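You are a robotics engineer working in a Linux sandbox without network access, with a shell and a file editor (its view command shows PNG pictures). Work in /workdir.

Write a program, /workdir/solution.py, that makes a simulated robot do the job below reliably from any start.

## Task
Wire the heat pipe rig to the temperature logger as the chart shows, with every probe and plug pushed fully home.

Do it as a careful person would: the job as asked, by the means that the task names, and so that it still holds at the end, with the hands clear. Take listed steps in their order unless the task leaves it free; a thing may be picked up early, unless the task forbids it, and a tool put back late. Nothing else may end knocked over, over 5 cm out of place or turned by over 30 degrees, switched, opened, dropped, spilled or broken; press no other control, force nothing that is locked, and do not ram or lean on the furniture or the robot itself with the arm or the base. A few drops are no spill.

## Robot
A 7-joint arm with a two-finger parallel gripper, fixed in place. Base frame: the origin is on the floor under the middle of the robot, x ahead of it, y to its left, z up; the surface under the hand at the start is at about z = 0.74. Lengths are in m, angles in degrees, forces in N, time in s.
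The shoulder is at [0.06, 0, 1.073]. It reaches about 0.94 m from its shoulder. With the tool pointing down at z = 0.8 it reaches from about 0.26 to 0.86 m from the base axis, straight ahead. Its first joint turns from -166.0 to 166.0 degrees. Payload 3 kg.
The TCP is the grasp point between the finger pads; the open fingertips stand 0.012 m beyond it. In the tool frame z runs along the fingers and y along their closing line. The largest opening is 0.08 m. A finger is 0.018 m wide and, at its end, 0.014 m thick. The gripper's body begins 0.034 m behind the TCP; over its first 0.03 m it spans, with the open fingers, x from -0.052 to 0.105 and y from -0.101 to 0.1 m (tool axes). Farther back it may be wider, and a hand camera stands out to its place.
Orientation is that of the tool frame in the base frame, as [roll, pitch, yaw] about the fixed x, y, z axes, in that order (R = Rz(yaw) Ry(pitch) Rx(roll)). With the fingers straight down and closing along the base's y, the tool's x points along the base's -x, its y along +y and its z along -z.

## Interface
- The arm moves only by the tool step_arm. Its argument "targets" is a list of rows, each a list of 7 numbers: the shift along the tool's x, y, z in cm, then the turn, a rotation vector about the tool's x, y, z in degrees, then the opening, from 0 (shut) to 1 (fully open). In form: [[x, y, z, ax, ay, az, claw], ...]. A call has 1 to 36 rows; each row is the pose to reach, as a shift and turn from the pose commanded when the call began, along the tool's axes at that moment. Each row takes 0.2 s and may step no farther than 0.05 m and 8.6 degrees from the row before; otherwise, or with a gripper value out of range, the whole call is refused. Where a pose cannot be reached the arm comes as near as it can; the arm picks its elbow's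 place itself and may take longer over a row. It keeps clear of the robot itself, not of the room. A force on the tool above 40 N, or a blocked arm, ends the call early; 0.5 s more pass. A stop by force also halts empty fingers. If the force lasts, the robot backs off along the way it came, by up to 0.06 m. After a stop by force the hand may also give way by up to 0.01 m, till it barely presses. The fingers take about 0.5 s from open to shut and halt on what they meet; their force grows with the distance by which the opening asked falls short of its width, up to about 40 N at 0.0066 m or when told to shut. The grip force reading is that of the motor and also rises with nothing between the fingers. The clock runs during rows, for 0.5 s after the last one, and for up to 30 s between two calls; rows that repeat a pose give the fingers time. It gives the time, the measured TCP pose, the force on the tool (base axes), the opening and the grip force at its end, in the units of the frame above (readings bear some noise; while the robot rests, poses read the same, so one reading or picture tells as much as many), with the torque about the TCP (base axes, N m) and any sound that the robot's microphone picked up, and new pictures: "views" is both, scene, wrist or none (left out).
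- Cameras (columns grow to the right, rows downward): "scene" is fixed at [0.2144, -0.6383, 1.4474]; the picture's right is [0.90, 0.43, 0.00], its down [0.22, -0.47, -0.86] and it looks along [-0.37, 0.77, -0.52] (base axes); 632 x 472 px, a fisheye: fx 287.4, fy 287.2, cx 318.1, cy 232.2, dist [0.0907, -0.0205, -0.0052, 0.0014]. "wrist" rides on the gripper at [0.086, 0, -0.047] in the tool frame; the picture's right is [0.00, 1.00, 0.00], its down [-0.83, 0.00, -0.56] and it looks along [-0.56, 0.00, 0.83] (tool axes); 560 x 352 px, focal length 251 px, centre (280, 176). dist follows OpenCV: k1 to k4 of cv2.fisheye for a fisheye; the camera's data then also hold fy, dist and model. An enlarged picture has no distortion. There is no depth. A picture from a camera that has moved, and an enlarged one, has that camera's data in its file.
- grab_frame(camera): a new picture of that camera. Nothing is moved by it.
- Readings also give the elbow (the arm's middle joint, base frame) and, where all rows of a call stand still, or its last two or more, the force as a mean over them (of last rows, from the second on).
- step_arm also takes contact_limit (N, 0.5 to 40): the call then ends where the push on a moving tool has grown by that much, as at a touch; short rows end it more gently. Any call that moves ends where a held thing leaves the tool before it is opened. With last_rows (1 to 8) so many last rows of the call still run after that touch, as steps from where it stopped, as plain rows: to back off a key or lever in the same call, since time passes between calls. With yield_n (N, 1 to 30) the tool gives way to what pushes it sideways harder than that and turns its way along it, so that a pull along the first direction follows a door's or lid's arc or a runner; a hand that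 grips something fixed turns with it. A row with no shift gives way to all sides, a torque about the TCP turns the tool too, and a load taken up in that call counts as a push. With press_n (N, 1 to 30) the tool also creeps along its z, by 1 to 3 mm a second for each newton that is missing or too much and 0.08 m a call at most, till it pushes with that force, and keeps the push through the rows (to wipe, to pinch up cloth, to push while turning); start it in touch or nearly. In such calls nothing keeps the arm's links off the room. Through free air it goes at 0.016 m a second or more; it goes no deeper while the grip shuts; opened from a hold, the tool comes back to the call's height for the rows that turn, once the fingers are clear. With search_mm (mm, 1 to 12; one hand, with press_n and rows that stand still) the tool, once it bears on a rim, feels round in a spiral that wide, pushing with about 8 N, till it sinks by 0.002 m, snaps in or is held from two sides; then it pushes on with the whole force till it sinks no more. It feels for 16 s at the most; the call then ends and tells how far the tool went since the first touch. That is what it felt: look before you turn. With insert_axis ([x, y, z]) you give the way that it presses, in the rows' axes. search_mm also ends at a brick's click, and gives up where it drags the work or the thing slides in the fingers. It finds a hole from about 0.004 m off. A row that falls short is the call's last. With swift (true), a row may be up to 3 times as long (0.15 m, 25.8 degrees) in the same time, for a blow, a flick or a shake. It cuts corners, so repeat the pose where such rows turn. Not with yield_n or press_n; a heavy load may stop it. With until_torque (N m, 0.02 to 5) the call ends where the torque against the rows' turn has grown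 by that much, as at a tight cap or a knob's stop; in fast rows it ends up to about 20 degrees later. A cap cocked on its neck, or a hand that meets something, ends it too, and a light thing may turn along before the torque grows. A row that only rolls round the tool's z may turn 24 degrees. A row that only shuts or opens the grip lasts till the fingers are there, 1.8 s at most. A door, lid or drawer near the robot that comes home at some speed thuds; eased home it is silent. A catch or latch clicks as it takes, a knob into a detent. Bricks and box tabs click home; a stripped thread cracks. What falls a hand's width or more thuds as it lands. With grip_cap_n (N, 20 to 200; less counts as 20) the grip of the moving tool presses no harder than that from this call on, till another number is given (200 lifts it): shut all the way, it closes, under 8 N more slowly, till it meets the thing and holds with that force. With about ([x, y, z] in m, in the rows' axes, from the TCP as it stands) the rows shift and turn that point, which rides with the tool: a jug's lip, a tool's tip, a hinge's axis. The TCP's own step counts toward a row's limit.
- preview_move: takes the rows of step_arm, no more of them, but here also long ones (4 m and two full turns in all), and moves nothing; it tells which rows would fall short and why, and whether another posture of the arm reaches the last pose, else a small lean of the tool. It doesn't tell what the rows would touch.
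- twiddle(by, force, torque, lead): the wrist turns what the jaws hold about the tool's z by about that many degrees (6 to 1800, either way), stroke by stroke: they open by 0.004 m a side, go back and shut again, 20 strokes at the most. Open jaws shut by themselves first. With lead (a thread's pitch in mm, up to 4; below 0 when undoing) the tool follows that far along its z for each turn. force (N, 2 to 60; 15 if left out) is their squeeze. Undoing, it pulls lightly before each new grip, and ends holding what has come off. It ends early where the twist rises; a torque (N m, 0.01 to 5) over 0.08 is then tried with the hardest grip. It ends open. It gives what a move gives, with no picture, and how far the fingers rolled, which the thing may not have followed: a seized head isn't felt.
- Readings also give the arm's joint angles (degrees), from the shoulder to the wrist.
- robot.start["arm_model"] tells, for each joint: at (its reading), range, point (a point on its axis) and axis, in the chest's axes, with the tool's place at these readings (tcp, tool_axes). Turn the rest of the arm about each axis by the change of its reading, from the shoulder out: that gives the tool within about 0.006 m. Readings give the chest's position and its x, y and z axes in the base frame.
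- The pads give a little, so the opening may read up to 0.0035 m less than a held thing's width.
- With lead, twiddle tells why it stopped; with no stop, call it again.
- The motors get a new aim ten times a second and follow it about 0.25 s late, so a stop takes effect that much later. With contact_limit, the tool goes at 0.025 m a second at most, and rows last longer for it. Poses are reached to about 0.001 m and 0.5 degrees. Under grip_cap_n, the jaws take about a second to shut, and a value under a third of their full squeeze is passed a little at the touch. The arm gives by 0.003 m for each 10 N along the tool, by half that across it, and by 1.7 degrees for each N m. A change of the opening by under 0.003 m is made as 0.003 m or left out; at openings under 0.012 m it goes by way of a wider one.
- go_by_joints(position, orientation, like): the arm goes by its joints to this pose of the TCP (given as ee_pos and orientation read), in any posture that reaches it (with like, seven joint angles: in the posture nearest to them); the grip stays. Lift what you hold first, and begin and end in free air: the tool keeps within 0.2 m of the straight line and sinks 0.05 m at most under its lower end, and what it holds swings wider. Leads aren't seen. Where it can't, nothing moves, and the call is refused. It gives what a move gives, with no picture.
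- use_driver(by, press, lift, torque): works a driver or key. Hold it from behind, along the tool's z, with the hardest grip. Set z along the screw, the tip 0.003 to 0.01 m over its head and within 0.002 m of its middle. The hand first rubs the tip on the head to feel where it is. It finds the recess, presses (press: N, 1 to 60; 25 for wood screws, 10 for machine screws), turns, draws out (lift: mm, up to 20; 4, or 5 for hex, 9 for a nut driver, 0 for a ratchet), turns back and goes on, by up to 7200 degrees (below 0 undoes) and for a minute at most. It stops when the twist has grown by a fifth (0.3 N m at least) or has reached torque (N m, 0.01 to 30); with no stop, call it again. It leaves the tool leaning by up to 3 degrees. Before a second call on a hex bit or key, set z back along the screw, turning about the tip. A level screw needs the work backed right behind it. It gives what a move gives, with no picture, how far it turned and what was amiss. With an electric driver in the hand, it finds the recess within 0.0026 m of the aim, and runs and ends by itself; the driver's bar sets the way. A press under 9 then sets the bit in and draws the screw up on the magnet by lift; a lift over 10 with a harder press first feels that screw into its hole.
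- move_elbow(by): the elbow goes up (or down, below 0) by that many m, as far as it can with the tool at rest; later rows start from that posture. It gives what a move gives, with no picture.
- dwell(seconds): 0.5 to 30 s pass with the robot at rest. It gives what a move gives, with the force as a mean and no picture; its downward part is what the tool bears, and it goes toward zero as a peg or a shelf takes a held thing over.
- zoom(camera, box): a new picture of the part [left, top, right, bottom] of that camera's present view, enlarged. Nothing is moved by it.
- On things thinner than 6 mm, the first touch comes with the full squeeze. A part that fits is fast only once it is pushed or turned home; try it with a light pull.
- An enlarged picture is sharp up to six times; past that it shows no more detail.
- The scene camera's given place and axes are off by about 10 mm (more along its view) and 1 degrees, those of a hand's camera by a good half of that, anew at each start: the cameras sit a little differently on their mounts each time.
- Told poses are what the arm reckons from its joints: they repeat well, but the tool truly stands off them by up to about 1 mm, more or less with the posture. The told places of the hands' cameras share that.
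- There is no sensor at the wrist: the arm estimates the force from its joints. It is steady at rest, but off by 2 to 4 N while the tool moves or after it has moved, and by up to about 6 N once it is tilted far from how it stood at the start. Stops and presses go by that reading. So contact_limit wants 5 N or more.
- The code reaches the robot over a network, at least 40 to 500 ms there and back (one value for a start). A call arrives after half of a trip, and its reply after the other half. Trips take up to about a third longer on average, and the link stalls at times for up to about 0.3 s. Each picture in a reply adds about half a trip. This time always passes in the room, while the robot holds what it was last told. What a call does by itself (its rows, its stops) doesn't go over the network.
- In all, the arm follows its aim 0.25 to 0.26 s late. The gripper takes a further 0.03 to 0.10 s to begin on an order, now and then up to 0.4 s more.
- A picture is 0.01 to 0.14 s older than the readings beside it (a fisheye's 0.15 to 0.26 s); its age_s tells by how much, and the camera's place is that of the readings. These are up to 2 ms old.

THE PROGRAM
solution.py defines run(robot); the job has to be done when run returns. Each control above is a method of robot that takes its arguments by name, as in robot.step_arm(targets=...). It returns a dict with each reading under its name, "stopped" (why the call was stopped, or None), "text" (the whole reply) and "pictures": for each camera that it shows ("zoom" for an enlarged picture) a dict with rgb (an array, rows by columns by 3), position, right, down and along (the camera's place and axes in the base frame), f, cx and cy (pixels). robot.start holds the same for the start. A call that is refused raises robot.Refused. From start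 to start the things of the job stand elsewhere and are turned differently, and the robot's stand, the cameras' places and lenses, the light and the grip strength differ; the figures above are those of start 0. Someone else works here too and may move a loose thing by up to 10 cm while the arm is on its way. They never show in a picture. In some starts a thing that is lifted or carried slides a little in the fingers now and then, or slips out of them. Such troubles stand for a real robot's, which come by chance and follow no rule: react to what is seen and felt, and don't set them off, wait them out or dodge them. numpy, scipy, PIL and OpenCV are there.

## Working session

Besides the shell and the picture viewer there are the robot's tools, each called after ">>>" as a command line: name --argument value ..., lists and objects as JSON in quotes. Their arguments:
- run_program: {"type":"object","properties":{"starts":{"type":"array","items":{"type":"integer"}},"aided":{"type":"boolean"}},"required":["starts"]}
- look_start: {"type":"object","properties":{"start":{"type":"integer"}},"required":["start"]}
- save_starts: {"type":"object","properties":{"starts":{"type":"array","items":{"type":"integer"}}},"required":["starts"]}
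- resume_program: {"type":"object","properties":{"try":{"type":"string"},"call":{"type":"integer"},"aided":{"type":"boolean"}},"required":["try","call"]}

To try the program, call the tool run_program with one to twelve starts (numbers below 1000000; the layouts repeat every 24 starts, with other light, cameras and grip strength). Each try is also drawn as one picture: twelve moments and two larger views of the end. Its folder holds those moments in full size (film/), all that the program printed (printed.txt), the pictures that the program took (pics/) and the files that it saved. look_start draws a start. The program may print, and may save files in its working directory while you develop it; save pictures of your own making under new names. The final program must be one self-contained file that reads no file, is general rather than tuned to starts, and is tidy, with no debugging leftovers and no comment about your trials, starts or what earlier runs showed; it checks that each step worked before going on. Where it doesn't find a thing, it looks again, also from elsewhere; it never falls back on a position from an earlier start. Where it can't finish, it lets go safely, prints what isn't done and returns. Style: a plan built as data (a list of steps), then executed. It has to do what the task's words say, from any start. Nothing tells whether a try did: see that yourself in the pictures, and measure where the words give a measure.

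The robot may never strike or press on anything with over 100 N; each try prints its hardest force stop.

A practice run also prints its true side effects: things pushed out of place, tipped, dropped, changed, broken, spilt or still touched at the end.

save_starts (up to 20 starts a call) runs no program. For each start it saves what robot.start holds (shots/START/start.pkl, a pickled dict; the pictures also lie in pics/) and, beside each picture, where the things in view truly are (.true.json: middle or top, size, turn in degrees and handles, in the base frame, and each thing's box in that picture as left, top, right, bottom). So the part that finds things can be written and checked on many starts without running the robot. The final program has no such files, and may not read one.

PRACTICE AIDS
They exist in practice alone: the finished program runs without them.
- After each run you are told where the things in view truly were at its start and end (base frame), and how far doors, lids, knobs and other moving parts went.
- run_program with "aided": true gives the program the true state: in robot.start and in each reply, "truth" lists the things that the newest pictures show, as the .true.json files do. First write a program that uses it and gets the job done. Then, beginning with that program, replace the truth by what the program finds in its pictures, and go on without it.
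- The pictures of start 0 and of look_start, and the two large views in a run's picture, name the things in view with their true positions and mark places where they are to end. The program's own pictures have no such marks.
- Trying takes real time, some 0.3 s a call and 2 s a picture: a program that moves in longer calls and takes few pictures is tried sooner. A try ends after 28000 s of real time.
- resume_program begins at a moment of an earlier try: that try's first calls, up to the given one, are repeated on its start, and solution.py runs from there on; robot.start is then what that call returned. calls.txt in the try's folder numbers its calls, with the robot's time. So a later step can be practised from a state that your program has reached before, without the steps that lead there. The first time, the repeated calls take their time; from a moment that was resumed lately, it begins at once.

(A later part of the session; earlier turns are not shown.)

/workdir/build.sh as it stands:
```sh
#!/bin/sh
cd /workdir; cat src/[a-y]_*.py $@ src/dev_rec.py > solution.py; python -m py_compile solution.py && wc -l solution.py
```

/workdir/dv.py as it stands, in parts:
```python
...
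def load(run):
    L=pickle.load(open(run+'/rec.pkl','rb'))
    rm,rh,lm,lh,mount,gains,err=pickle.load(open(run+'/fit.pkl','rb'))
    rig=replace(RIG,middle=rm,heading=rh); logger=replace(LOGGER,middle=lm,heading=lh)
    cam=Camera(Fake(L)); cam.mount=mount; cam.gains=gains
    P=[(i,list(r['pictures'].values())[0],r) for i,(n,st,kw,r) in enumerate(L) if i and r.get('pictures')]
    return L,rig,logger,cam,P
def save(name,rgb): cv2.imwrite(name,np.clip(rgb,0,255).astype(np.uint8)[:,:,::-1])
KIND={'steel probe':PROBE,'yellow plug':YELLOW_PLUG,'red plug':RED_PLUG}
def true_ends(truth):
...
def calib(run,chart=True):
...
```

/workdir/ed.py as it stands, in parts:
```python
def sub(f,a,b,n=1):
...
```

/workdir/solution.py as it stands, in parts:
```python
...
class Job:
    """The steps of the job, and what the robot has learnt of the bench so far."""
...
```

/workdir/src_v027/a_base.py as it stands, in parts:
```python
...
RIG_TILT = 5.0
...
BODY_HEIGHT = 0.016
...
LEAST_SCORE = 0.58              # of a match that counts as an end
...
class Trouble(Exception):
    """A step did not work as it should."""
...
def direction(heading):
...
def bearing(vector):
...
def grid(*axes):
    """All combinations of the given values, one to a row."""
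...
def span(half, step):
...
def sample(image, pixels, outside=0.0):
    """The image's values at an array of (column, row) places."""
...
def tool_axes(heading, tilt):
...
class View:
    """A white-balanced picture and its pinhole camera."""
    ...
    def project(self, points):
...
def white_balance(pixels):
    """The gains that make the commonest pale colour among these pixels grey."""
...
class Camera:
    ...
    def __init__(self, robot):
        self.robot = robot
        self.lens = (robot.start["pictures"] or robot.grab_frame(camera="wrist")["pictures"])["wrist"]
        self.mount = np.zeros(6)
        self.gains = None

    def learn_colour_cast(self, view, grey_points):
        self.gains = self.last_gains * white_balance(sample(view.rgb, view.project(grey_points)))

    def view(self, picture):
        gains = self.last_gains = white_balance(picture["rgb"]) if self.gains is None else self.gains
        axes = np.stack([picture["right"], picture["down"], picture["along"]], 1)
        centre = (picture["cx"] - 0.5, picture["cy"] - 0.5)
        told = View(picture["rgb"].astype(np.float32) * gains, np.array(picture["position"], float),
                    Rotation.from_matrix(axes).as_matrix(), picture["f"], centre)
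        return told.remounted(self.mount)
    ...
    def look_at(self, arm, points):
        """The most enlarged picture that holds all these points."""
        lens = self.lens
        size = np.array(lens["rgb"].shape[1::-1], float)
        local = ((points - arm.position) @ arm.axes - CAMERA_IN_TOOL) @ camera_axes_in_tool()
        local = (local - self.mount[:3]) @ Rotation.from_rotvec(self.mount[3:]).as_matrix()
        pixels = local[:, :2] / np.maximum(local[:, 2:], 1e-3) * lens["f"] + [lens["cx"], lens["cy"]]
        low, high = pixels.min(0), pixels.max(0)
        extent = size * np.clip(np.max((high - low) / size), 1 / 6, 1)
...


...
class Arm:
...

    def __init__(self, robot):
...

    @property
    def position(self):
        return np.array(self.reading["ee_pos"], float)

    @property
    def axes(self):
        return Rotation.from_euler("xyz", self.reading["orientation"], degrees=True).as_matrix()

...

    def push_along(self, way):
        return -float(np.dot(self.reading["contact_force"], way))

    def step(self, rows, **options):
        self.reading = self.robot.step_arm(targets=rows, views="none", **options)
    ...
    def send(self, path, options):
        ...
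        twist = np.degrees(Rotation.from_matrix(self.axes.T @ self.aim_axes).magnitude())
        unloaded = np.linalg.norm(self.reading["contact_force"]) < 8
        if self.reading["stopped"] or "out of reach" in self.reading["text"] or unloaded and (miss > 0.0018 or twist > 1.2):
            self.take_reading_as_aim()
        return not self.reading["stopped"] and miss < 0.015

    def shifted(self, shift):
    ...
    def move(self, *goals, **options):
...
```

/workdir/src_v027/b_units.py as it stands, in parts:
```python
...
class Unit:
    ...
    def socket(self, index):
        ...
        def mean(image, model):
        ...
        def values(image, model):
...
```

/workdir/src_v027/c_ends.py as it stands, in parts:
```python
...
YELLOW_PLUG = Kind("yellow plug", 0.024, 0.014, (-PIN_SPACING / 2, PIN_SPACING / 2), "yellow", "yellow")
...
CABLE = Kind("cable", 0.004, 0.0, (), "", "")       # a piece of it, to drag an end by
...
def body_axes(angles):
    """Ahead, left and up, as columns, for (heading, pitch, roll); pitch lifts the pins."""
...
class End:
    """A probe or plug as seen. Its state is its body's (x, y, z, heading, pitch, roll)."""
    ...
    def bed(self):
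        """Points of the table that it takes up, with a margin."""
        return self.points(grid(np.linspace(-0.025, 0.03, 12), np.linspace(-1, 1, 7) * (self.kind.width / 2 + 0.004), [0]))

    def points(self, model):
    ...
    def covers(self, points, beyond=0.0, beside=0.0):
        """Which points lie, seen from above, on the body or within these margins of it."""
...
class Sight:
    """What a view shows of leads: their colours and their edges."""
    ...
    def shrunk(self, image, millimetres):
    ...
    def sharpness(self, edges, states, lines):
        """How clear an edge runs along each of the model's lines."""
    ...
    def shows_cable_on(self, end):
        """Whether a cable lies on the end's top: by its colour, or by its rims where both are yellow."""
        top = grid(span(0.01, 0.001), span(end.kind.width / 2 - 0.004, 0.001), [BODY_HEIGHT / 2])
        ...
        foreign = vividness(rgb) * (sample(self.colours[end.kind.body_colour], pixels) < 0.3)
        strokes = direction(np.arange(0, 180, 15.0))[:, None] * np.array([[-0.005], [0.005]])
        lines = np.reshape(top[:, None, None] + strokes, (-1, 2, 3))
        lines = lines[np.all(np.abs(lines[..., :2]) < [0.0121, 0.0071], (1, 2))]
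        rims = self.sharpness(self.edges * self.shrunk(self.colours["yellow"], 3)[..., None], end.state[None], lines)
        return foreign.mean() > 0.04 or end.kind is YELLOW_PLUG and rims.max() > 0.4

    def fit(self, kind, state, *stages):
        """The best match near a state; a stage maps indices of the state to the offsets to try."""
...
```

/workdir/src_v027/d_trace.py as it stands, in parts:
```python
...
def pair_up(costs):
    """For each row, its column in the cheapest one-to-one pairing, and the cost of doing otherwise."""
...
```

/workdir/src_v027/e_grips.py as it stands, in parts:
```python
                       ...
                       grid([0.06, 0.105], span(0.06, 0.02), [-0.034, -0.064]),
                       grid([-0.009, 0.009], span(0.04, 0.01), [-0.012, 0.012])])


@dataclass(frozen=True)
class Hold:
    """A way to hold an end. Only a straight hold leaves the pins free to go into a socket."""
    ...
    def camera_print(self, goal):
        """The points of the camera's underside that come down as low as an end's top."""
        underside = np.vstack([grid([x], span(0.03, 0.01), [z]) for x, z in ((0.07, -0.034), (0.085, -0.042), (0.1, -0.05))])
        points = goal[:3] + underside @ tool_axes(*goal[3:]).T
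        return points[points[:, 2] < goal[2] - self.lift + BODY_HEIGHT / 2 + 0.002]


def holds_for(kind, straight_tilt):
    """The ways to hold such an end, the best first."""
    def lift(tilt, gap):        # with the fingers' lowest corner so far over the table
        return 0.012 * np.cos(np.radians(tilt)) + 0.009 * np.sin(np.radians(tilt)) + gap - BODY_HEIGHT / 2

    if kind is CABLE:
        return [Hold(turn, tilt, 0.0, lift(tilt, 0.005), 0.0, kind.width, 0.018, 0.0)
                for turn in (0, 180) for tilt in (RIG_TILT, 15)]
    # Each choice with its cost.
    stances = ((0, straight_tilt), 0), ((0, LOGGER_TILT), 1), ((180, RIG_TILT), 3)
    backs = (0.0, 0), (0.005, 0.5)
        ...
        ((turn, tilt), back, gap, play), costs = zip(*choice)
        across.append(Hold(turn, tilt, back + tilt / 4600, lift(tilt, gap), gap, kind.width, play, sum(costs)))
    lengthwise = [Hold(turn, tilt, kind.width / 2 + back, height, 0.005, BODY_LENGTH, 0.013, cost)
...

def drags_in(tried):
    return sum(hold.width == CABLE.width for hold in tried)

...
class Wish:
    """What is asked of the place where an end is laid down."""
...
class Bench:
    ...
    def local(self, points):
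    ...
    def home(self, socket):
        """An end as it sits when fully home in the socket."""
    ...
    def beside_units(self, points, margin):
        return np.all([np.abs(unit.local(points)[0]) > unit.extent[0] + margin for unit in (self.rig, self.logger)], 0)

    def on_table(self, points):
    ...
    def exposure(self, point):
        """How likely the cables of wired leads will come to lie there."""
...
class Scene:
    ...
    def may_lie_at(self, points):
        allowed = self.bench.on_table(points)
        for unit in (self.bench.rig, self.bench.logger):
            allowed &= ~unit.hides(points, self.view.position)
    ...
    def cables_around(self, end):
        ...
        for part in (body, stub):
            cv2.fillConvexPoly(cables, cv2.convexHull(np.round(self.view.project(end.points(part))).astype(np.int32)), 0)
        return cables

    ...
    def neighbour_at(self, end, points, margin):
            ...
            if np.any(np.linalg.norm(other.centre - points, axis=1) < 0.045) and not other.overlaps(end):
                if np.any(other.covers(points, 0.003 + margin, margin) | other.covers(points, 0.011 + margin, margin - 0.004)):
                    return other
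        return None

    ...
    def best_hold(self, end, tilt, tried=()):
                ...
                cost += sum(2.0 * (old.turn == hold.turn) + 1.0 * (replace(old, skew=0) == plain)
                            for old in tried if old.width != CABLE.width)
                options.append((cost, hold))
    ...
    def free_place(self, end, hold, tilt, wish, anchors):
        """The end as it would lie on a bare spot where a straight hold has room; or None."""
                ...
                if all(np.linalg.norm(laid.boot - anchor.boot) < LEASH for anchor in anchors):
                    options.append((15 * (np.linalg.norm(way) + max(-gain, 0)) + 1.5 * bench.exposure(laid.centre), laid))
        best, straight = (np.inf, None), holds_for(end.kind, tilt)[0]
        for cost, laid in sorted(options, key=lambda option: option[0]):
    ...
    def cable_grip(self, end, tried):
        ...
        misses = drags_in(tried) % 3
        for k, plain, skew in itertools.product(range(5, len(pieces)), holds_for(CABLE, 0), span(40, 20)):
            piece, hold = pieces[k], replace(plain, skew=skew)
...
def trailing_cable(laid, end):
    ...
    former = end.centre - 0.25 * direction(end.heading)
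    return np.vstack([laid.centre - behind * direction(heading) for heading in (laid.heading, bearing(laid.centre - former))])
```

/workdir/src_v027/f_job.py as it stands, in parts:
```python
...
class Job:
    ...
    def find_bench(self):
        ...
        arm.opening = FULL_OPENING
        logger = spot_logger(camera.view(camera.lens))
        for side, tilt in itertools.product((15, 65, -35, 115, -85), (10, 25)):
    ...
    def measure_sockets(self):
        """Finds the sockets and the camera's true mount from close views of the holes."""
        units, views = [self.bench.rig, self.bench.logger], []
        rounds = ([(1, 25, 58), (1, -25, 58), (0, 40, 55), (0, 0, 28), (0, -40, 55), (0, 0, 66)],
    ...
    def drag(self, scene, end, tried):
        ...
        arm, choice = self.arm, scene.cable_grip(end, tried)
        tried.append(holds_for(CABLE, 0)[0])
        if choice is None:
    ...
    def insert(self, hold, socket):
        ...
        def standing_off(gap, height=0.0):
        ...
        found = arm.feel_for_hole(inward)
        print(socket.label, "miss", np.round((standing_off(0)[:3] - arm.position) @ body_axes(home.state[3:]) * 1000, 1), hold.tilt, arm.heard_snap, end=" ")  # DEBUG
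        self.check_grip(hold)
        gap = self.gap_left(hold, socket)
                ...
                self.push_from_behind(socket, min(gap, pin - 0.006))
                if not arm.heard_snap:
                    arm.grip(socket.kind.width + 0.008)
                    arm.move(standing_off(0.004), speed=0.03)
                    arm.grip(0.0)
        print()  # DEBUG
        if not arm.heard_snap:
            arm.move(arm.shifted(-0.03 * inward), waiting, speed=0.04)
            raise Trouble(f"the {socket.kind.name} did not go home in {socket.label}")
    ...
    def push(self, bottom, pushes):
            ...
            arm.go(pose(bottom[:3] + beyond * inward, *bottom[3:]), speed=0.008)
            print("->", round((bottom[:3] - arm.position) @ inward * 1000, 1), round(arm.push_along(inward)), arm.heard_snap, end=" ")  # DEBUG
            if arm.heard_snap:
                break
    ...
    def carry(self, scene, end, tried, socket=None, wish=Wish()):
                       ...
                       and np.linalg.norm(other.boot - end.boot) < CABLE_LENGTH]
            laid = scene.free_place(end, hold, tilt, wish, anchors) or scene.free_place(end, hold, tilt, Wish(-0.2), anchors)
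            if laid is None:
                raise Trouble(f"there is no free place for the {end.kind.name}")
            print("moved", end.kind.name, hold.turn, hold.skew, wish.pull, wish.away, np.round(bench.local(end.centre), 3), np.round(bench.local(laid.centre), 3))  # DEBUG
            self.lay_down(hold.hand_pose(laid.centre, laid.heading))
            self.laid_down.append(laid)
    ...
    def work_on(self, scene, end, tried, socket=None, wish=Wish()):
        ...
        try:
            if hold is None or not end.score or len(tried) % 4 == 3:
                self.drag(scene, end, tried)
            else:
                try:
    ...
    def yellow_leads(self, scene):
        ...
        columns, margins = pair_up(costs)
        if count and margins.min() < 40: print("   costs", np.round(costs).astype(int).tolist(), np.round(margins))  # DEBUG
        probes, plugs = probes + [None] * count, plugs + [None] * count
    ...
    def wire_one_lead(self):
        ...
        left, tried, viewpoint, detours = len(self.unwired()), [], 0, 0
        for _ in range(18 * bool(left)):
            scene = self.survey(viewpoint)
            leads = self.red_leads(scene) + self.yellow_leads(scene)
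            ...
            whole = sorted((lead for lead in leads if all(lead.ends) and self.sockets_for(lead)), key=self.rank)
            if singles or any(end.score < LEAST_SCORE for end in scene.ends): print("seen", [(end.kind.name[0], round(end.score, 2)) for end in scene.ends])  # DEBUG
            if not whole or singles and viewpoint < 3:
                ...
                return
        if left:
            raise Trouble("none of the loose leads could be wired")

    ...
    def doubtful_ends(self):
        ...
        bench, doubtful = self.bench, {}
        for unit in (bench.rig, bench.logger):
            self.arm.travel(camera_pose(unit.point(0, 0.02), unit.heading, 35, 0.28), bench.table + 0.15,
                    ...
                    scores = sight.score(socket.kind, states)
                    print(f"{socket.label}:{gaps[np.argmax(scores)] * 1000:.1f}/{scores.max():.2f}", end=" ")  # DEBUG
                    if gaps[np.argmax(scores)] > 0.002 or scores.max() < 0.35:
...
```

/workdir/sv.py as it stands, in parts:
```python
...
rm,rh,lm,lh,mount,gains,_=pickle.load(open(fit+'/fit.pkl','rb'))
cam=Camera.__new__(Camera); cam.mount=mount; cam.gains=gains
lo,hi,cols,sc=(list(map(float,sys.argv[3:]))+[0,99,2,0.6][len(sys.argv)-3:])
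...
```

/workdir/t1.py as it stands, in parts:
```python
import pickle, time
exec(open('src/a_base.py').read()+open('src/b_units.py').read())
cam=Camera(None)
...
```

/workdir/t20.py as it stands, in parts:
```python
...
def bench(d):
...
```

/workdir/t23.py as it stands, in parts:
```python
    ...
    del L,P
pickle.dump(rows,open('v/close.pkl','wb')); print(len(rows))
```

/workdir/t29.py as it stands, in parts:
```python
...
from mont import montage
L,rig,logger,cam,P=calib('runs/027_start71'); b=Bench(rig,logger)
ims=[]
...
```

View /workdir/v/a.png

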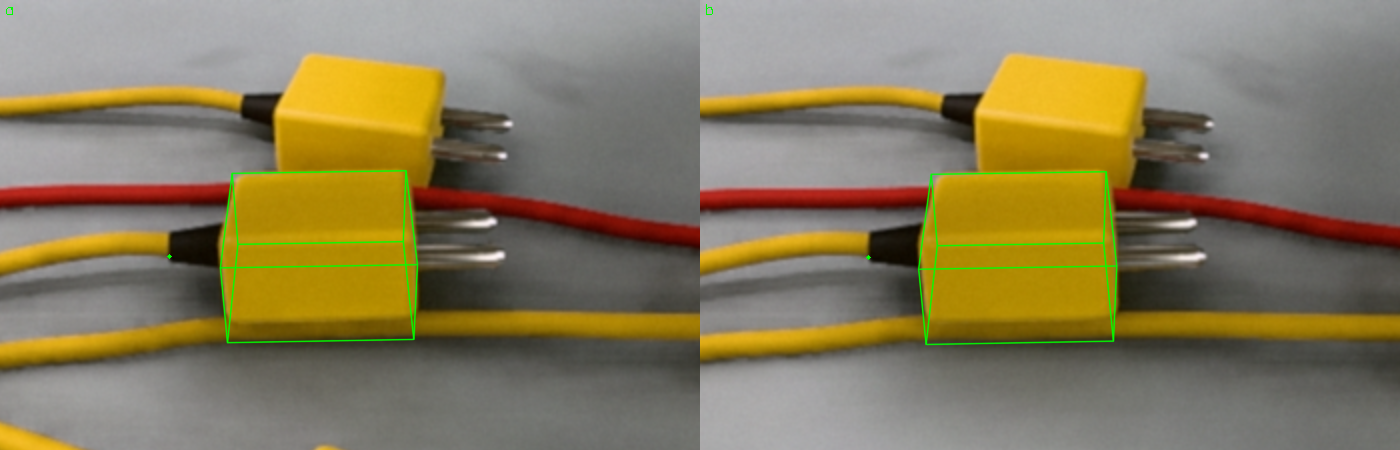

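```bash
cd /workdir && cat t23.py | head -30; cat > t30.py <<'E'
from dv import *
R=pickle.load(open('v/close.pkl','rb'))
items=[(run,i,Sight(View(rgb.astype(np.float32),*cam),state[:3]),End(KIND[kind],state,score)) for run,i,kind,state,score,(rgb,*cam) in R if kind=='yellow plug']
L,rig,logger,cam,P=calib('runs/027_start71')
for k in (155,173):
    v=cam.view(list(L[k][3]['pictures'].values())[0]); st=np.array([0.6857,0.074,0.7478,329,0,0]); items.append(('71',k,Sight(v,st[:3]),End(YELLOW_PLUG,st,0.88)))
def rim(s,e,two):
    top = grid(span(0.01, 0.001), span(e.kind.width / 2 - 0.004, 0.001), [BODY_HEIGHT / 2])
    ang=np.arange(0, 180, 15.0)
    strokes = direction(ang)[:, None] * np.array([[-0.005], [0.005]])
    lines = top[:, None, None] + strokes
    ok=np.all(np.abs(lines[..., :2]) < [0.0121, 0.0071], (-1, -2))
    E=s.edges * s.shrunk(s.colours["yellow"], 3)[..., None]
    a=s.sharpness(E, e.state[None], lines[ok])[0]
    if not two: return a.max()
    b=np.max([s.sharpness(E, e.state[None], (lines+d*direction(ang+90)[:,None])[ok])[0] for d in (-0.005,-0.004,0.004,0.005)],0)
    return np.minimum(a,b).max()
out=[]
for run,i,s,e in items:
    f=s.fit(e.kind,e.state,{0:span(0.002,0.001),1:span(0.002,0.001),2:[0,0.001,0.002,0.003],5:span(24,6)})
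    out.append((run[-11:],i,rim(s,e,0),rim(s,e,1),rim(s,f,0),f.state[5],f.score-e.score))
for o in sorted(out,key=lambda o:-o[2])[:12]: print(o[0],o[1],np.round(o[2:],2))
print('two',[(o[0],o[1],round(float(o[3]),2)) for o in sorted(out,key=lambda o:-o[3])[:8]])
print('roll',[(o[0],o[1],round(float(o[4]),2)) for o in sorted(out,key=lambda o:-o[4])[:8]])
E
python3 t30.py
```

```text
"""cache close looks: view, fitted end, whether it was then gripped"""
from dv import *
rows=[]
for run in sys.argv[1:]:
    if not os.path.exists(run+'/rec.pkl'): continue
    try: L,rig,logger,cam,P=calib(run)
    except Exception as x: print(run,x); continue
    b=Bench(rig,logger)
    for i,p,r in P:
        if 'look_closely' not in L[i][1]: continue
        v=cam.view(p); tcp=np.array([x[3]['ee_pos'] for x in L[:i] if 'ee_pos' in x[3]][-1]); tcp[2]=b.table+0.008
        E=Scene(b,Sight(v,tcp)).ends
        E=[e for e in E if np.linalg.norm(e.centre-tcp)<0.025]
        if not E: print(run,i,'none'); continue
        e=Sight(v,E[0].centre,0.3).refit(E[0])
        rows.append((run[5:],i,e.kind.name,e.state,e.score,(v.rgb.astype(np.float16),v.position,v.axes,v.focal,v.centre)))
    del L,P
pickle.dump(rows,open('v/close.pkl','wb')); print(len(rows))
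026_start47 269 [ 0.8   0.77  0.8   0.   -0.  ]
71 173 [ 7.8e-01  3.8e-01  6.4e-01 -1.2e+01  1.0e-02]
71 155 [  0.74   0.35   0.48 -12.     0.02]
015_start3 376 [0.27 0.11 0.27 0.   0.  ]
015_start17 317 [0.25 0.25 0.25 0.   0.  ]
026_start43 296 [0.22 0.17 0.22 0.   0.  ]
015_start20 331 [ 0.22  0.03  0.22  0.   -0.  ]
026_start45 303 [0.22 0.15 0.22 0.   0.  ]
026_start45 347 [0.2  0.18 0.2  0.   0.  ]
019_start39 294 [0.19 0.17 0.19 0.   0.  ]
015_start17 123 [ 0.19  0.19  0.19  0.   -0.  ]
026_start45 240 [ 0.18  0.13  0.18  0.   -0.  ]
two [('026_start47', 269, 0.77), ('71', 173, 0.38), ('71', 155, 0.35), ('015_start17', 317, 0.25), ('015_start17', 123, 0.19), ('026_start45', 347, 0.18), ('019_start39', 294, 0.17), ('019_start25', 378, 0.17)]
roll [('026_start47', 269, 0.8), ('71', 173, 0.64), ('71', 155, 0.48), ('015_start3', 376, 0.27), ('015_start17', 317, 0.25), ('026_start43', 296, 0.22), ('015_start20', 331, 0.22), ('026_start45', 303, 0.22)]
```

```bash
cd /workdir && python3 - <<'E'
from dv import *
L,rig,logger,cam,P=calib('runs/027_start44')
k=[i for i,x in enumerate(L) if 'read_chart' in x[1] and x[0]=='zoom'][-1]
cv2.imwrite('v/a.png',cv2.resize(list(L[k][3]['pictures'].values())[0]['rgb'][::-1,::-1,::-1],None,fx=1.6,fy=1.6))
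E
```

```text
(no output)
```

View /workdir/v/a.png

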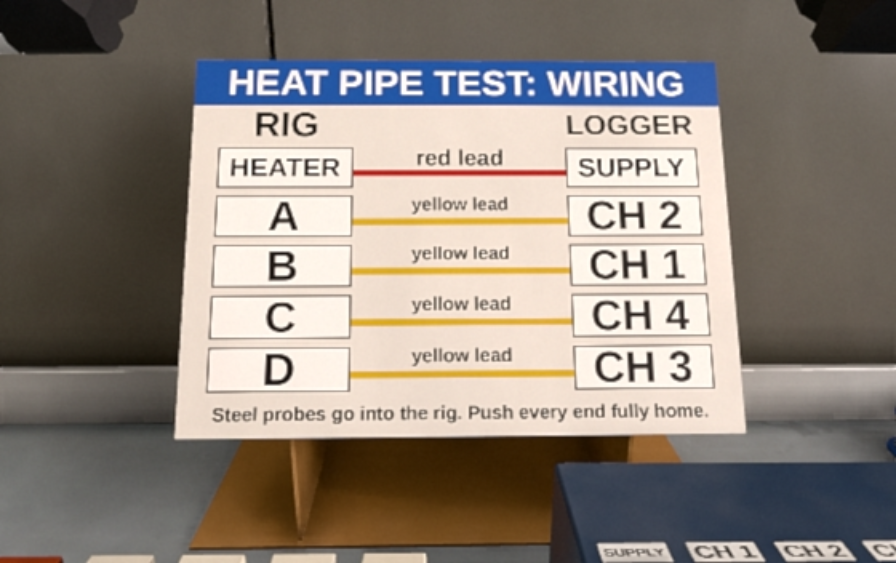

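```bash
cd /workdir && python3 - <<'E'
from ed import sub
sub('c_ends.py','''        strokes = direction(np.arange(0, 180, 15.0))[:, None] * np.array([[-0.005], [0.005]])
        lines = np.reshape(top[:, None, None] + strokes, (-1, 2, 3))
        lines = lines[np.all(np.abs(lines[..., :2]) < [0.0121, 0.0071], (1, 2))]
        rims = self.sharpness(self.edges * self.shrunk(self.colours["yellow"], 3)[..., None], end.state[None], lines)
        return foreign.mean() > 0.04 or end.kind is YELLOW_PLUG and rims.max() > 0.4
''','''        if foreign.mean() > 0.04 or end.kind is not YELLOW_PLUG:
            return foreign.mean() > 0.04
        headings = np.arange(0, 180, 15.0)[:, None]
        lines = top[:, None, None] + direction(headings) * np.array([[-0.005], [0.005]])
        on_top = np.all(np.abs(lines[..., :2]) < [0.0121, 0.0071], (-1, -2))
        edges = self.edges * self.shrunk(self.colours["yellow"], 3)[..., None]
        rim, *other_rims = (self.sharpness(edges, end.state[None], (lines + apart * direction(headings + 90))[on_top])
                            for apart in (0, -0.005, -0.004, 0.004, 0.005))
        return np.minimum(rim, np.max(other_rims, 0)).max() > 0.45
''')
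sub('c_ends.py','by its colour, or by its rims where both are yellow','by its colour, or by its two rims where both are yellow')
sub('c_ends.py','''        return self.points(grid(np.linspace(-0.025, 0.03, 12), np.linspace(-1, 1, 7) * (self.kind.width / 2 + 0.004), [0]))
''','''        half_width = self.kind.width / 2 + 0.004
        return self.points(grid(np.linspace(-0.025, 0.03, 12), np.linspace(-half_width, half_width, 7), [0]))
''')
# camera
sub('a_base.py','''        self.lens = (robot.start["pictures"] or robot.grab_frame(camera="wrist")["pictures"])["wrist"]
        self.mount = np.zeros(6)
        self.gains = None

    def learn_colour_cast(self, view, grey_points):
        self.gains = self.last_gains * white_balance(sample(view.rgb, view.project(grey_points)))

    def view(self, picture):
        gains = self.last_gains = white_balance(picture["rgb"]) if self.gains is None else self.gains
        axes = np.stack([picture["right"], picture["down"], picture["along"]], 1)
        centre = (picture["cx"] - 0.5, picture["cy"] - 0.5)
        told = View(picture["rgb"].astype(np.float32) * gains, np.array(picture["position"], float),
''','''        self.first_picture = robot.start["pictures"]["wrist"]
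        self.mount = np.zeros(6)
        self.gains = np.ones(3, np.float32)
        self.knows_cast = False

    def learn_colour_cast(self, view, grey_points):
        self.gains = self.gains * white_balance(sample(view.rgb, view.project(grey_points)))
        self.knows_cast = True

    def view(self, picture):
        if not self.knows_cast:
            self.gains = white_balance(picture["rgb"])
        axes = np.stack([picture["right"], picture["down"], picture["along"]], 1)
        centre = (picture["cx"] - 0.5, picture["cy"] - 0.5)
        told = View(picture["rgb"].astype(np.float32) * self.gains, np.array(picture["position"], float),
''')
sub('a_base.py','lens = self.lens\n','lens = self.first_picture\n')
sub('f_job.py','camera.view(camera.lens)','camera.view(camera.first_picture)')
sub('a_base.py','''    def push_along(self, way):
        return -float(np.dot(self.reading["contact_force"], way))

''','')
sub('a_base.py','''        unloaded = np.linalg.norm(self.reading["contact_force"]) < 8
        if self.reading["stopped"] or "out of reach" in self.reading["text"] or unloaded and (miss > 0.0018 or twist > 1.2):
''','''        astray = np.linalg.norm(self.reading["contact_force"]) < 8 and (miss > 0.0018 or twist > 1.2)
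        if astray or self.reading["stopped"] or "out of reach" in self.reading["text"]:
''')
# grips
sub('e_grips.py','''        underside = np.vstack([grid([x], span(0.03, 0.01), [z]) for x, z in ((0.07, -0.034), (0.085, -0.042), (0.1, -0.05))])
        points = goal[:3] + underside @ tool_axes(*goal[3:]).T
''','''        points = goal[:3] + CAMERA_UNDERSIDE @ tool_axes(*goal[3:]).T
''')
sub('e_grips.py','''                       grid([-0.009, 0.009], span(0.04, 0.01), [-0.012, 0.012])])
''','''                       grid([-0.009, 0.009], span(0.04, 0.01), [-0.012, 0.012])])
CAMERA_UNDERSIDE = np.vstack([grid([x], span(0.03, 0.01), [z])
                              for x, z in ((0.07, -0.034), (0.085, -0.042), (0.1, -0.05))])
''')
sub('e_grips.py','''def holds_for(kind, straight_tilt):
    """The ways to hold such an end, the best first."""
    def lift(tilt, gap):        # with the fingers' lowest corner so far over the table
        return 0.012 * np.cos(np.radians(tilt)) + 0.009 * np.sin(np.radians(tilt)) + gap - BODY_HEIGHT / 2

    if kind is CABLE:
        return [Hold(turn, tilt, 0.0, lift(tilt, 0.005), 0.0, kind.width, 0.018, 0.0)
                for turn in (0, 180) for tilt in (RIG_TILT, 15)]
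    # Each choice with its cost.
''','''def lift_for(tilt, gap):
    """The lift of a hold that has the fingers' lowest corner so far over the table."""
    return 0.012 * np.cos(np.radians(tilt)) + 0.009 * np.sin(np.radians(tilt)) + gap - BODY_HEIGHT / 2


CABLE_HOLDS = [Hold(turn, tilt, 0.0, lift_for(tilt, 0.005), 0.0, CABLE.width, 0.018, 0.0)
               for turn in (0, 180) for tilt in (RIG_TILT, 15)]


def holds_for(kind, straight_tilt):
    """The ways to hold such an end, the best first."""
    # Each choice with its cost.
''')
sub('e_grips.py','back + tilt / 4600, lift(tilt, gap), gap,','back + tilt / 4600, lift_for(tilt, gap), gap,')
sub('e_grips.py','return sum(hold.width == CABLE.width for hold in tried)','return sum(hold in CABLE_HOLDS for hold in tried)')
sub('e_grips.py','for old in tried if old.width != CABLE.width)','for old in tried if old not in CABLE_HOLDS)')
sub('e_grips.py','holds_for(CABLE, 0), span(40, 20)','CABLE_HOLDS, span(40, 20)')
sub('f_job.py','tried.append(holds_for(CABLE, 0)[0])','tried.append(CABLE_HOLDS[0])')
sub('e_grips.py','''        return np.all([np.abs(unit.local(points)[0]) > unit.extent[0] + margin for unit in (self.rig, self.logger)], 0)
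''','''        return np.all([np.abs(unit.local(points)[0]) > unit.extent[0] + margin for unit in self.units], 0)
''')
sub('e_grips.py','''    @property
    def table(self):
''','''    @property
    def units(self):
        return [self.rig, self.logger]

    @property
    def table(self):
''')
sub('e_grips.py','for unit in (self.bench.rig, self.bench.logger):','for unit in self.bench.units:')
sub('f_job.py','units, views = [self.bench.rig, self.bench.logger], []','units, views = self.bench.units, []')
sub('f_job.py','for unit in (bench.rig, bench.logger):','for unit in bench.units:')
sub('e_grips.py','''            cv2.fillConvexPoly(cables, cv2.convexHull(np.round(self.view.project(end.points(part))).astype(np.int32)), 0)
''','''            corners = np.round(self.view.project(end.points(part))).astype(np.int32)
            cv2.fillConvexPoly(cables, cv2.convexHull(corners), 0)
''')
sub('e_grips.py','''                if np.any(other.covers(points, 0.003 + margin, margin) | other.covers(points, 0.011 + margin, margin - 0.004)):
                    return other
''','''                body = other.covers(points, 0.003 + margin, margin)
                pins_and_boot = other.covers(points, 0.011 + margin, margin - 0.004)
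                if np.any(body | pins_and_boot):
                    return other
''')
sub('e_grips.py','''                    options.append((15 * (np.linalg.norm(way) + max(-gain, 0)) + 1.5 * bench.exposure(laid.centre), laid))
''','''                    cost = 15 * (np.linalg.norm(way) + max(-gain, 0)) + 1.5 * bench.exposure(laid.centre)
                    options.append((cost, laid))
''')
sub('e_grips.py','''    return np.vstack([laid.centre - behind * direction(heading) for heading in (laid.heading, bearing(laid.centre - former))])
''','''    headings = laid.heading, bearing(laid.centre - former)
    return np.vstack([laid.centre - behind * direction(heading) for heading in headings])
''')
# job
sub('f_job.py','''            laid = scene.free_place(end, hold, tilt, wish, anchors) or scene.free_place(end, hold, tilt, Wish(-0.2), anchors)
''','''            laid = (scene.free_place(end, hold, tilt, wish, anchors)
                    or scene.free_place(end, hold, tilt, Wish(pull=-0.2), anchors))
''')
sub('f_job.py','''        try:
            if hold is None or not end.score or len(tried) % 4 == 3:
''','''        unseen = end.score == 0
        try:
            if hold is None or unseen or len(tried) % 4 == 3:
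''')
sub('f_job.py','''        for _ in range(18 * bool(left)):
            scene''','''        if not left:
            return
        for _ in range(18):
            scene''')
sub('f_job.py','''        if left:
            raise Trouble("none of the loose leads could be wired")''','''        raise Trouble("none of the loose leads could be wired")''')
# shorter development prints
sub('f_job.py','''        print(socket.label, "miss", np.round((standing_off(0)[:3] - arm.position) @ body_axes(home.state[3:]) * 1000, 1), hold.tilt, arm.heard_snap, end=" ")  # DEBUG
''','''        print(socket.label, end="; ")  # DEBUG
''')
sub('f_job.py','''            print("->", round((bottom[:3] - arm.position) @ inward * 1000, 1), round(arm.push_along(inward)), arm.heard_snap, end=" ")  # DEBUG
''','''            if not arm.heard_snap: print("->", round((bottom[:3] - arm.position) @ inward * 1000, 1), end=" ")  # DEBUG
''')
sub('f_job.py','''        print()  # DEBUG
        if not arm.heard_snap:
            arm.move(arm.shifted(-0.03''','''        if not arm.heard_snap:
            arm.move(arm.shifted(-0.03''')
sub('f_job.py','''            print("moved", end.kind.name, hold.turn, hold.skew, wish.pull, wish.away, np.round(bench.local(end.centre), 3), np.round(bench.local(laid.centre), 3))  # DEBUG
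''','''            print("moved", end.kind.name[0], wish.away or "", end="; ")  # DEBUG
''')
sub('f_job.py','''if count and margins.min() < 40: print("   costs", np.round(costs).astype(int).tolist(), np.round(margins))  # DEBUG''','''if count and margins.min() < 20: print("margins", np.round(margins), end="; ")  # DEBUG''')
sub('f_job.py','''print(f"{socket.label}:{gaps[np.argmax(scores)] * 1000:.1f}/{scores.max():.2f}", end=" ")  # DEBUG''','''if gaps[np.argmax(scores)] > 0.0015 or scores.max() < 0.45: print(f"{socket.label}:{gaps[np.argmax(scores)] * 1000:.1f}/{scores.max():.2f}", end=" ")  # DEBUG''')
sub('f_job.py','''print("seen", [(end.kind.name[0], round(end.score, 2)) for end in scene.ends])  # DEBUG''','''print("singles", len(singles), [(end.kind.name[0], round(end.score, 2)) for end in scene.ends if end.score < LEAST_SCORE], end="; ")  # DEBUG''')
E
sed -i 's/cam.mount=mount; cam.gains=gains/cam.mount=mount; cam.gains=gains; cam.knows_cast=True/' dv.py sv.py; cat mkexp.py; grep -v "# DEBUG" -h src/[a-y]_*.py | awk 'length>120' ; python3 - <<'E'
from dv import *
R=pickle.load(open('v/close.pkl','rb'))
print([(run,i,kind) for run,i,kind,state,score,(rgb,*cam) in R if Sight(View(rgb.astype(np.float32),*cam),state[:3]).shows_cable_on(End(KIND[kind],state,score))])
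print(pair_up(np.zeros((0,0))), pair_up(np.zeros((1,1))))
E
```

```text
"""mkexp.py RUN 'seated labels' 'code' -> exp.py, builds"""
import sys,pickle,os,textwrap
rm,rh,lm,lh,mount,gains,_=pickle.load(open('runs/'+sys.argv[1]+'/fit.pkl','rb'))
open('exp.py','w').write(f'''

def run(robot):
    job = Job(robot); arm = job.arm
    bench = job.bench = Bench(replace(RIG, middle=np.array({rm.tolist()}), heading={float(rh)}), replace(LOGGER, middle=np.array({lm.tolist()}), heading={float(lh)}))
    job.camera.mount = np.array({mount.tolist()}); job.camera.gains = np.array({gains.tolist()}, np.float32)
    job.chart = {{HEATER: SUPPLY}} | {{POINTS[a]: CHANNELS[b] for a, b in zip("ABCD", "2143")}}
    for s in [HEATER, SUPPLY, *POINTS.values(), *CHANNELS.values()]:
        if s.label.replace(" ", "") in {sys.argv[2].split()!r}: bench.seated[s] = bench.home(s)
'''+textwrap.indent(sys.argv[3],'    ')+'\n')
os.system('./build.sh exp.py')
[('026_start47', 269, 'yellow plug'), ('019_start34', 119, 'steel probe'), ('015_start21', 96, 'red plug')]
(array([], dtype=int64), array([], dtype=float64)) (array([0]), array([1000000.]))
```

```bash
cd /workdir && python3 - <<'E'
s=open('mkexp.py').read()
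s=s.replace("    job = Job(robot); arm = job.arm\n","    robot.start['pictures'] = robot.grab_frame(camera='wrist')['pictures']\n    job = Job(robot); arm = job.arm; job.camera.knows_cast = True\n")
open('mkexp.py','w').write(s)
E
./build.sh && python3 -c "import solution" && (python3 -m pyflakes solution.py 2>&1 | head)
```

```text
1749 solution.py
python3.13: No module named pyflakes
```

>>> run_program --starts '[24,28,31,32,33,35]'

```text
start 24: the program ran to its end; ended at 531 s after 343 calls; force stops 0; side effects: none; picture: runs/030_start24/film.png
truly, at the start (base frame, m): heater lead middle [0.521, 0.337, 0.743]; red plug middle [0.364, 0.544, 0.748], turned 37.0 degrees; red plug middle [0.679, 0.131, 0.748], turned -143.0 degrees; thermocouple lead middle [0.65, 0.215, 0.743]; steel probe middle [0.475, 0.41, 0.748], turned 43.0 degrees; yellow plug middle [0.824, 0.019, 0.748], turned -138.0 degrees; thermocouple lead middle [0.486, 0.282, 0.743]; steel probe middle [0.327, 0.49, 0.748], turned 37.0 degrees; yellow plug middle [0.645, 0.074, 0.748], turned -143.0 degrees; thermocouple lead middle [0.546, 0.12, 0.743]; steel probe middle [0.34, 0.283, 0.748], turned 52.0 degrees; yellow plug middle [0.751, -0.043, 0.748], turned -128.0 degrees; thermocouple lead middle [0.48, 0.064, 0.743]; steel probe middle [0.287, 0.241, 0.748], turned 48.0 degrees; yellow plug middle [0.673, -0.113, 0.748], turned -132.0 degrees
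truly, at the end (base frame, m): heater lead middle [0.475, 0.305, 0.756]; red plug middle [0.421, 0.498, 0.782], turned -45.0 degrees; red plug middle [0.672, 0.247, 0.782], turned -45.0 degrees; thermocouple lead middle [0.617, 0.185, 0.756]; steel probe middle [0.539, 0.383, 0.782], turned -45.0 degrees; yellow plug middle [0.815, 0.107, 0.782], turned -45.0 degrees; thermocouple lead middle [0.543, 0.261, 0.762]; steel probe middle [0.461, 0.461, 0.782], turned -44.0 degrees; yellow plug middle [0.744, 0.178, 0.782], turned -45.0 degrees; thermocouple lead middle [0.524, 0.232, 0.757]; steel probe middle [0.5, 0.422, 0.782], turned -45.0 degrees; yellow plug middle [0.709, 0.213, 0.782], turned -45.0 degrees; thermocouple lead middle [0.593, 0.157, 0.758]; steel probe middle [0.578, 0.344, 0.782], turned -45.0 degrees; yellow plug middle [0.779, 0.143, 0.782], turned -45.0 degrees
The chart reads: HEATER to SUPPLY, A to CH 2, B to CH 1, C to CH 4, D to CH 3
moved s ; moved y ; moved s ; moved r ; HEATER; SUPPLY; A; CH 2; B; CH 1; C; CH 4; D; CH 3; 
All five leads are wired, with every end home.

start 28: the program ran to its end; ended at 549 s after 320 calls; force stops 0; side effects: none; picture: runs/030_start28/film.png
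truly, at the start (base frame, m): heater lead middle [0.653, 0.313, 0.743]; red plug middle [0.466, 0.493, 0.748], turned 46.0 degrees; red plug middle [0.84, 0.132, 0.748], turned -134.0 degrees; thermocouple lead middle [0.665, 0.182, 0.743]; steel probe middle [0.49, 0.377, 0.748], turned 42.0 degrees; yellow plug middle [0.84, -0.013, 0.748], turned -138.0 degrees; thermocouple lead middle [0.529, 0.269, 0.743]; steel probe middle [0.378, 0.483, 0.748], turned 35.0 degrees; yellow plug middle [0.681, 0.055, 0.748], turned -145.0 degrees; thermocouple lead middle [0.542, 0.152, 0.743]; steel probe middle [0.361, 0.341, 0.748], turned 44.0 degrees; yellow plug middle [0.724, -0.037, 0.748], turned -136.0 degrees; thermocouple lead middle [0.567, 0.062, 0.743]; steel probe middle [0.388, 0.254, 0.748], turned 43.0 degrees; yellow plug middle [0.746, -0.129, 0.748], turned -137.0 degrees
truly, at the end (base frame, m): heater lead middle [0.548, 0.301, 0.758]; red plug middle [0.491, 0.498, 0.782], turned -45.0 degrees; red plug middle [0.742, 0.247, 0.781], turned -45.0 degrees; thermocouple lead middle [0.617, 0.264, 0.757]; steel probe middle [0.532, 0.461, 0.782], turned -45.0 degrees; yellow plug middle [0.815, 0.178, 0.782], turned -45.0 degrees; thermocouple lead middle [0.597, 0.247, 0.755]; steel probe middle [0.57, 0.422, 0.782], turned -45.0 degrees; yellow plug middle [0.779, 0.214, 0.782], turned -45.0 degrees; thermocouple lead middle [0.684, 0.182, 0.764]; steel probe middle [0.609, 0.383, 0.782], turned -45.0 degrees; yellow plug middle [0.885, 0.108, 0.782], turned -45.0 degrees; thermocouple lead middle [0.664, 0.157, 0.759]; steel probe middle [0.648, 0.345, 0.782], turned -45.0 degrees; yellow plug middle [0.85, 0.143, 0.782], turned -45.0 degrees
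The chart reads: HEATER to SUPPLY, A to CH 2, B to CH 1, C to CH 4, D to CH 3
moved r ; moved r ; moved s ; A; CH 2; B; CH 1; HEATER; SUPPLY; C; CH 4; D; CH 3; 
All five leads are wired, with every end home.

start 31: the program ran to its end; ended at 489 s after 305 calls; force stops 0; side effects: none; picture: runs/030_start31/film.png
truly, at the start (base frame, m): heater lead middle [0.609, 0.342, 0.743]; red plug middle [0.418, 0.519, 0.748], turned 47.0 degrees; red plug middle [0.799, 0.165, 0.748], turned -133.0 degrees; thermocouple lead middle [0.456, 0.336, 0.743]; steel probe middle [0.239, 0.483, 0.748], turned 50.0 degrees; yellow plug middle [0.674, 0.191, 0.748], turned -124.0 degrees; thermocouple lead middle [0.49, 0.26, 0.743]; steel probe middle [0.305, 0.445, 0.748], turned 43.0 degrees; yellow plug middle [0.677, 0.077, 0.748], turned -134.0 degrees; thermocouple lead middle [0.509, 0.175, 0.743]; steel probe middle [0.317, 0.352, 0.748], turned 47.0 degrees; yellow plug middle [0.702, -0.003, 0.748], turned -133.0 degrees; thermocouple lead middle [0.435, 0.186, 0.743]; steel probe middle [0.249, 0.37, 0.748], turned 45.0 degrees; yellow plug middle [0.621, 0.001, 0.748], turned -135.0 degrees
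truly, at the end (base frame, m): heater lead middle [0.481, 0.38, 0.756]; red plug middle [0.42, 0.569, 0.782], turned -45.0 degrees; red plug middle [0.671, 0.318, 0.782], turned -45.0 degrees; thermocouple lead middle [0.541, 0.331, 0.758]; steel probe middle [0.461, 0.532, 0.782], turned -44.0 degrees; yellow plug middle [0.744, 0.249, 0.782], turned -45.0 degrees; thermocouple lead middle [0.544, 0.308, 0.755]; steel probe middle [0.5, 0.493, 0.782], turned -45.0 degrees; yellow plug middle [0.709, 0.284, 0.782], turned -45.0 degrees; thermocouple lead middle [0.614, 0.253, 0.763]; steel probe middle [0.539, 0.454, 0.782], turned -45.0 degrees; yellow plug middle [0.815, 0.178, 0.782], turned -45.0 degrees; thermocouple lead middle [0.593, 0.228, 0.758]; steel probe middle [0.578, 0.415, 0.782], turned -45.0 degrees; yellow plug middle [0.779, 0.213, 0.782], turned -45.0 degrees
The chart reads: HEATER to SUPPLY, A to CH 2, B to CH 1, C to CH 4, D to CH 3
moved r ; moved r ; A; CH 2; HEATER; SUPPLY; B; CH 1; C; CH 4; D; CH 3; 
All five leads are wired, with every end home.

start 32: the program ran to its end; ended at 752 s after 411 calls; force stops 0; side effects: none; picture: runs/030_start32/film.png
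truly, at the start (base frame, m): heater lead middle [0.566, 0.401, 0.743]; red plug middle [0.382, 0.585, 0.748], turned 46.0 degrees; red plug middle [0.734, 0.204, 0.748], turned -143.0 degrees; thermocouple lead middle [0.603, 0.225, 0.743]; steel probe middle [0.413, 0.405, 0.748], turned 47.0 degrees; yellow plug middle [0.794, 0.046, 0.748], turned -133.0 degrees; thermocouple lead middle [0.656, 0.242, 0.743]; steel probe middle [0.485, 0.44, 0.748], turned 39.0 degrees; yellow plug middle [0.843, 0.057, 0.748], turned -137.0 degrees; thermocouple lead middle [0.575, 0.156, 0.743]; steel probe middle [0.382, 0.333, 0.748], turned 47.0 degrees; yellow plug middle [0.767, -0.022, 0.748], turned -133.0 degrees; thermocouple lead middle [0.496, 0.123, 0.743]; steel probe middle [0.322, 0.319, 0.748], turned 42.0 degrees; yellow plug middle [0.67, -0.073, 0.748], turned -138.0 degrees
truly, at the end (base frame, m): heater lead middle [0.511, 0.34, 0.756]; red plug middle [0.456, 0.534, 0.782], turned -45.0 degrees; red plug middle [0.707, 0.283, 0.782], turned -45.0 degrees; thermocouple lead middle [0.581, 0.299, 0.756]; steel probe middle [0.496, 0.496, 0.782], turned -45.0 degrees; yellow plug middle [0.779, 0.214, 0.782], turned -45.0 degrees; thermocouple lead middle [0.645, 0.226, 0.764]; steel probe middle [0.574, 0.418, 0.782], turned -45.0 degrees; yellow plug middle [0.85, 0.142, 0.782], turned -45.0 degrees; thermocouple lead middle [0.583, 0.26, 0.759]; steel probe middle [0.535, 0.457, 0.782], turned -45.0 degrees; yellow plug middle [0.744, 0.249, 0.782], turned -45.0 degrees; thermocouple lead middle [0.629, 0.192, 0.759]; steel probe middle [0.613, 0.38, 0.782], turned -45.0 degrees; yellow plug middle [0.815, 0.178, 0.782], turned -45.0 degrees
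The chart reads: HEATER to SUPPLY, A to CH 2, B to CH 1, C to CH 4, D to CH 3
moved y ; moved s ; moved r ; moved r ; A; moved y ; moved y ; CH 2; HEATER; SUPPLY; B; CH 1; C; CH 4; -> 0.2 -> 0.8 -> 0.5 Trying again: the yellow plug did not go home in CH 4.
CH 4; D; CH 3; 
All five leads are wired, with every end home.

start 33: the program ran to its end; ended at 575 s after 369 calls; force stops 0; side effects: none; picture: runs/030_start33/film.png
truly, at the start (base frame, m): heater lead middle [0.703, -0.172, 0.743]; red plug middle [0.719, 0.085, 0.748], turned -14.0 degrees; red plug middle [0.688, -0.43, 0.748], turned 171.0 degrees; thermocouple lead middle [0.718, -0.239, 0.743]; steel probe middle [0.734, 0.022, 0.748], turned -7.0 degrees; yellow plug middle [0.704, -0.501, 0.748], turned 170.0 degrees; thermocouple lead middle [0.676, -0.098, 0.744]; steel probe middle [0.623, 0.159, 0.748], turned 12.0 degrees; yellow plug middle [0.744, -0.35, 0.748], turned -160.0 degrees; thermocouple lead middle [0.546, -0.162, 0.743]; steel probe middle [0.542, 0.1, 0.748], turned 1.0 degrees; yellow plug middle [0.55, -0.424, 0.748], turned -179.0 degrees; thermocouple lead middle [0.469, -0.211, 0.743]; steel probe middle [0.475, 0.051, 0.748], turned -1.0 degrees; yellow plug middle [0.464, -0.473, 0.748], turned 179.0 degrees
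truly, at the end (base frame, m): heater lead middle [0.662, -0.076, 0.755]; red plug middle [0.75, 0.105, 0.782], turned -90.0 degrees; red plug middle [0.75, -0.25, 0.782], turned -90.0 degrees; thermocouple lead middle [0.656, -0.181, 0.756]; steel probe middle [0.752, -0.005, 0.782], turned -90.0 degrees; yellow plug middle [0.752, -0.3, 0.782], turned -90.0 degrees; thermocouple lead middle [0.671, -0.144, 0.758]; steel probe middle [0.752, 0.05, 0.782], turned -90.0 degrees; yellow plug middle [0.752, -0.35, 0.782], turned -90.0 degrees; thermocouple lead middle [0.663, -0.255, 0.764]; steel probe middle [0.752, -0.06, 0.782], turned -90.0 degrees; yellow plug middle [0.752, -0.45, 0.782], turned -90.0 degrees; thermocouple lead middle [0.631, -0.259, 0.758]; steel probe middle [0.752, -0.115, 0.782], turned -90.0 degrees; yellow plug middle [0.752, -0.4, 0.782], turned -90.0 degrees
The chart reads: HEATER to SUPPLY, A to CH 2, B to CH 1, C to CH 4, D to CH 3
moved r ; moved y ; moved r ; moved s ; moved y ; margins [ 52.  10. 170.  10.]; A; CH 2; HEATER; SUPPLY; B; CH 1; C; CH 4; D; CH 3; 
All five leads are wired, with every end home.

start 35: the program ran to its end; ended at 689 s after 373 calls; force stops 0; side effects: none; picture: runs/030_start35/film.png
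truly, at the start (base frame, m): heater lead middle [0.287, 0.605, 0.743]; red plug middle [0.029, 0.637, 0.748], turned 83.0 degrees; red plug middle [0.544, 0.574, 0.748], turned -97.0 degrees; thermocouple lead middle [0.382, 0.637, 0.743]; steel probe middle [0.12, 0.636, 0.748], turned 90.0 degrees; yellow plug middle [0.644, 0.639, 0.748], turned -90.0 degrees; thermocouple lead middle [0.232, 0.505, 0.743]; steel probe middle [-0.029, 0.522, 0.748], turned 86.0 degrees; yellow plug middle [0.494, 0.489, 0.748], turned -94.0 degrees; thermocouple lead middle [0.287, 0.44, 0.743]; steel probe middle [0.025, 0.445, 0.748], turned 89.0 degrees; yellow plug middle [0.548, 0.434, 0.748], turned -91.0 degrees; thermocouple lead middle [0.197, 0.367, 0.743]; steel probe middle [-0.065, 0.369, 0.748], turned 89.0 degrees; yellow plug middle [0.459, 0.364, 0.748], turned -91.0 degrees
truly, at the end (base frame, m): heater lead middle [0.17, 0.551, 0.756]; red plug middle [-0.005, 0.65, 0.782], turned 0.0 degrees; red plug middle [0.35, 0.65, 0.782], turned 0.0 degrees; thermocouple lead middle [0.25, 0.568, 0.762]; steel probe middle [0.05, 0.652, 0.782], turned 0.0 degrees; yellow plug middle [0.45, 0.651, 0.782], turned 0.0 degrees; thermocouple lead middle [0.253, 0.536, 0.757]; steel probe middle [0.105, 0.652, 0.782], turned 0.0 degrees; yellow plug middle [0.4, 0.652, 0.782], turned 0.0 degrees; thermocouple lead middle [0.356, 0.562, 0.765]; steel probe middle [0.16, 0.652, 0.782], turned 1.0 degrees; yellow plug middle [0.55, 0.652, 0.782], turned 0.0 degrees; thermocouple lead middle [0.359, 0.53, 0.758]; steel probe middle [0.215, 0.652, 0.782], turned 0.0 degrees; yellow plug middle [0.5, 0.652, 0.782], turned 0.0 degrees
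The chart reads: HEATER to SUPPLY, A to CH 2, B to CH 1, C to CH 4, D to CH 3
moved s ; Trying again: the arm was held up (stopped in row 5: the held thing left the tool; the commanded pose is now the measured one).
moved y ; moved r ; HEATER; moved r ; SUPPLY; A; margins [ 17.  17. 194. 119.]; moved y ; CH 2; B; CH 1; C; CH 4; D; CH 3; 
All five leads are wired, with every end home.
```

```bash
cd /workdir && python3 - <<'E'
import pickle,subprocess
run='runs/030_start35'
L=pickle.load(open(run+'/rec.pkl','rb'))
k=[i for i,x in enumerate(L) if 'left the tool' in str(x[3].get('stopped'))][0]
print(subprocess.run(f'python3 lg.py {run} {k-5} {k+4} | cut -c1-230',shell=True,capture_output=True,text=True).stdout)
E
python3 sv.py 030_start35 030_start35 0 6 2 0.55
```

```text
48 step_arm on>carry>pick_up>look_closely>step t86.1 [0.5866, 0.6135, 0.8446] [180.0, 23.0, -72.0] F[0.7, -2.5, 1.7] w0.08
49 zoom work_on>carry>pick_up>look_closely
50 step_arm ork_on>carry>pick_up>close_on>step t89.2 [0.5857, 0.6147, 0.7814] [180.0, 23.0, -72.0] F[1.3, -1.2, -0.2] w0.043
51 step_arm ork_on>carry>pick_up>close_on>step t92.1 [0.586, 0.6148, 0.7601] [180.0, 23.1, -71.9] F[0.3, -1.9, 1.5] w0.043
52 step_arm n>carry>pick_up>close_on>grip>step t93.7 [0.5855, 0.6143, 0.76] [-179.8, 23.1, -71.9] F[1.6, -3.1, 1.4] w0.0293 | mean force: [1.11, -2.97, 1.7]
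53 step_arm r_faces>work_on>carry>pick_up>step t95.5 [0.5855, 0.6149, 0.8233] [-179.9, 23.0, -71.9] F[0.6, -2.5, -2.8] w0.0 | stopped in row 5: the held thing left the tool; the commanded pose is now the measured one
54 step_arm work_on>put_aside>let_go>grip>step t96.9 [0.5854, 0.6149, 0.8232] [-179.9, 23.1, -71.9] F[0.7, -1.9, -2.4] w0.01 | mean force: [0.75, -2.04, -2.57]
55 step_arm aces>work_on>put_aside>let_go>step t98.6 [0.5854, 0.615, 0.8829] [-179.9, 23.0, -71.9] F[2.1, -2.5, -0.1] w0.01
56 step_arm clear_faces>survey>step t102.2 [0.2573, 0.4812, 1.2035] [179.9, -15.9, -89.9] F[1.5, -0.4, 1.1] w0.08 | mean force: [1.44, -0.82, 0.74]
```

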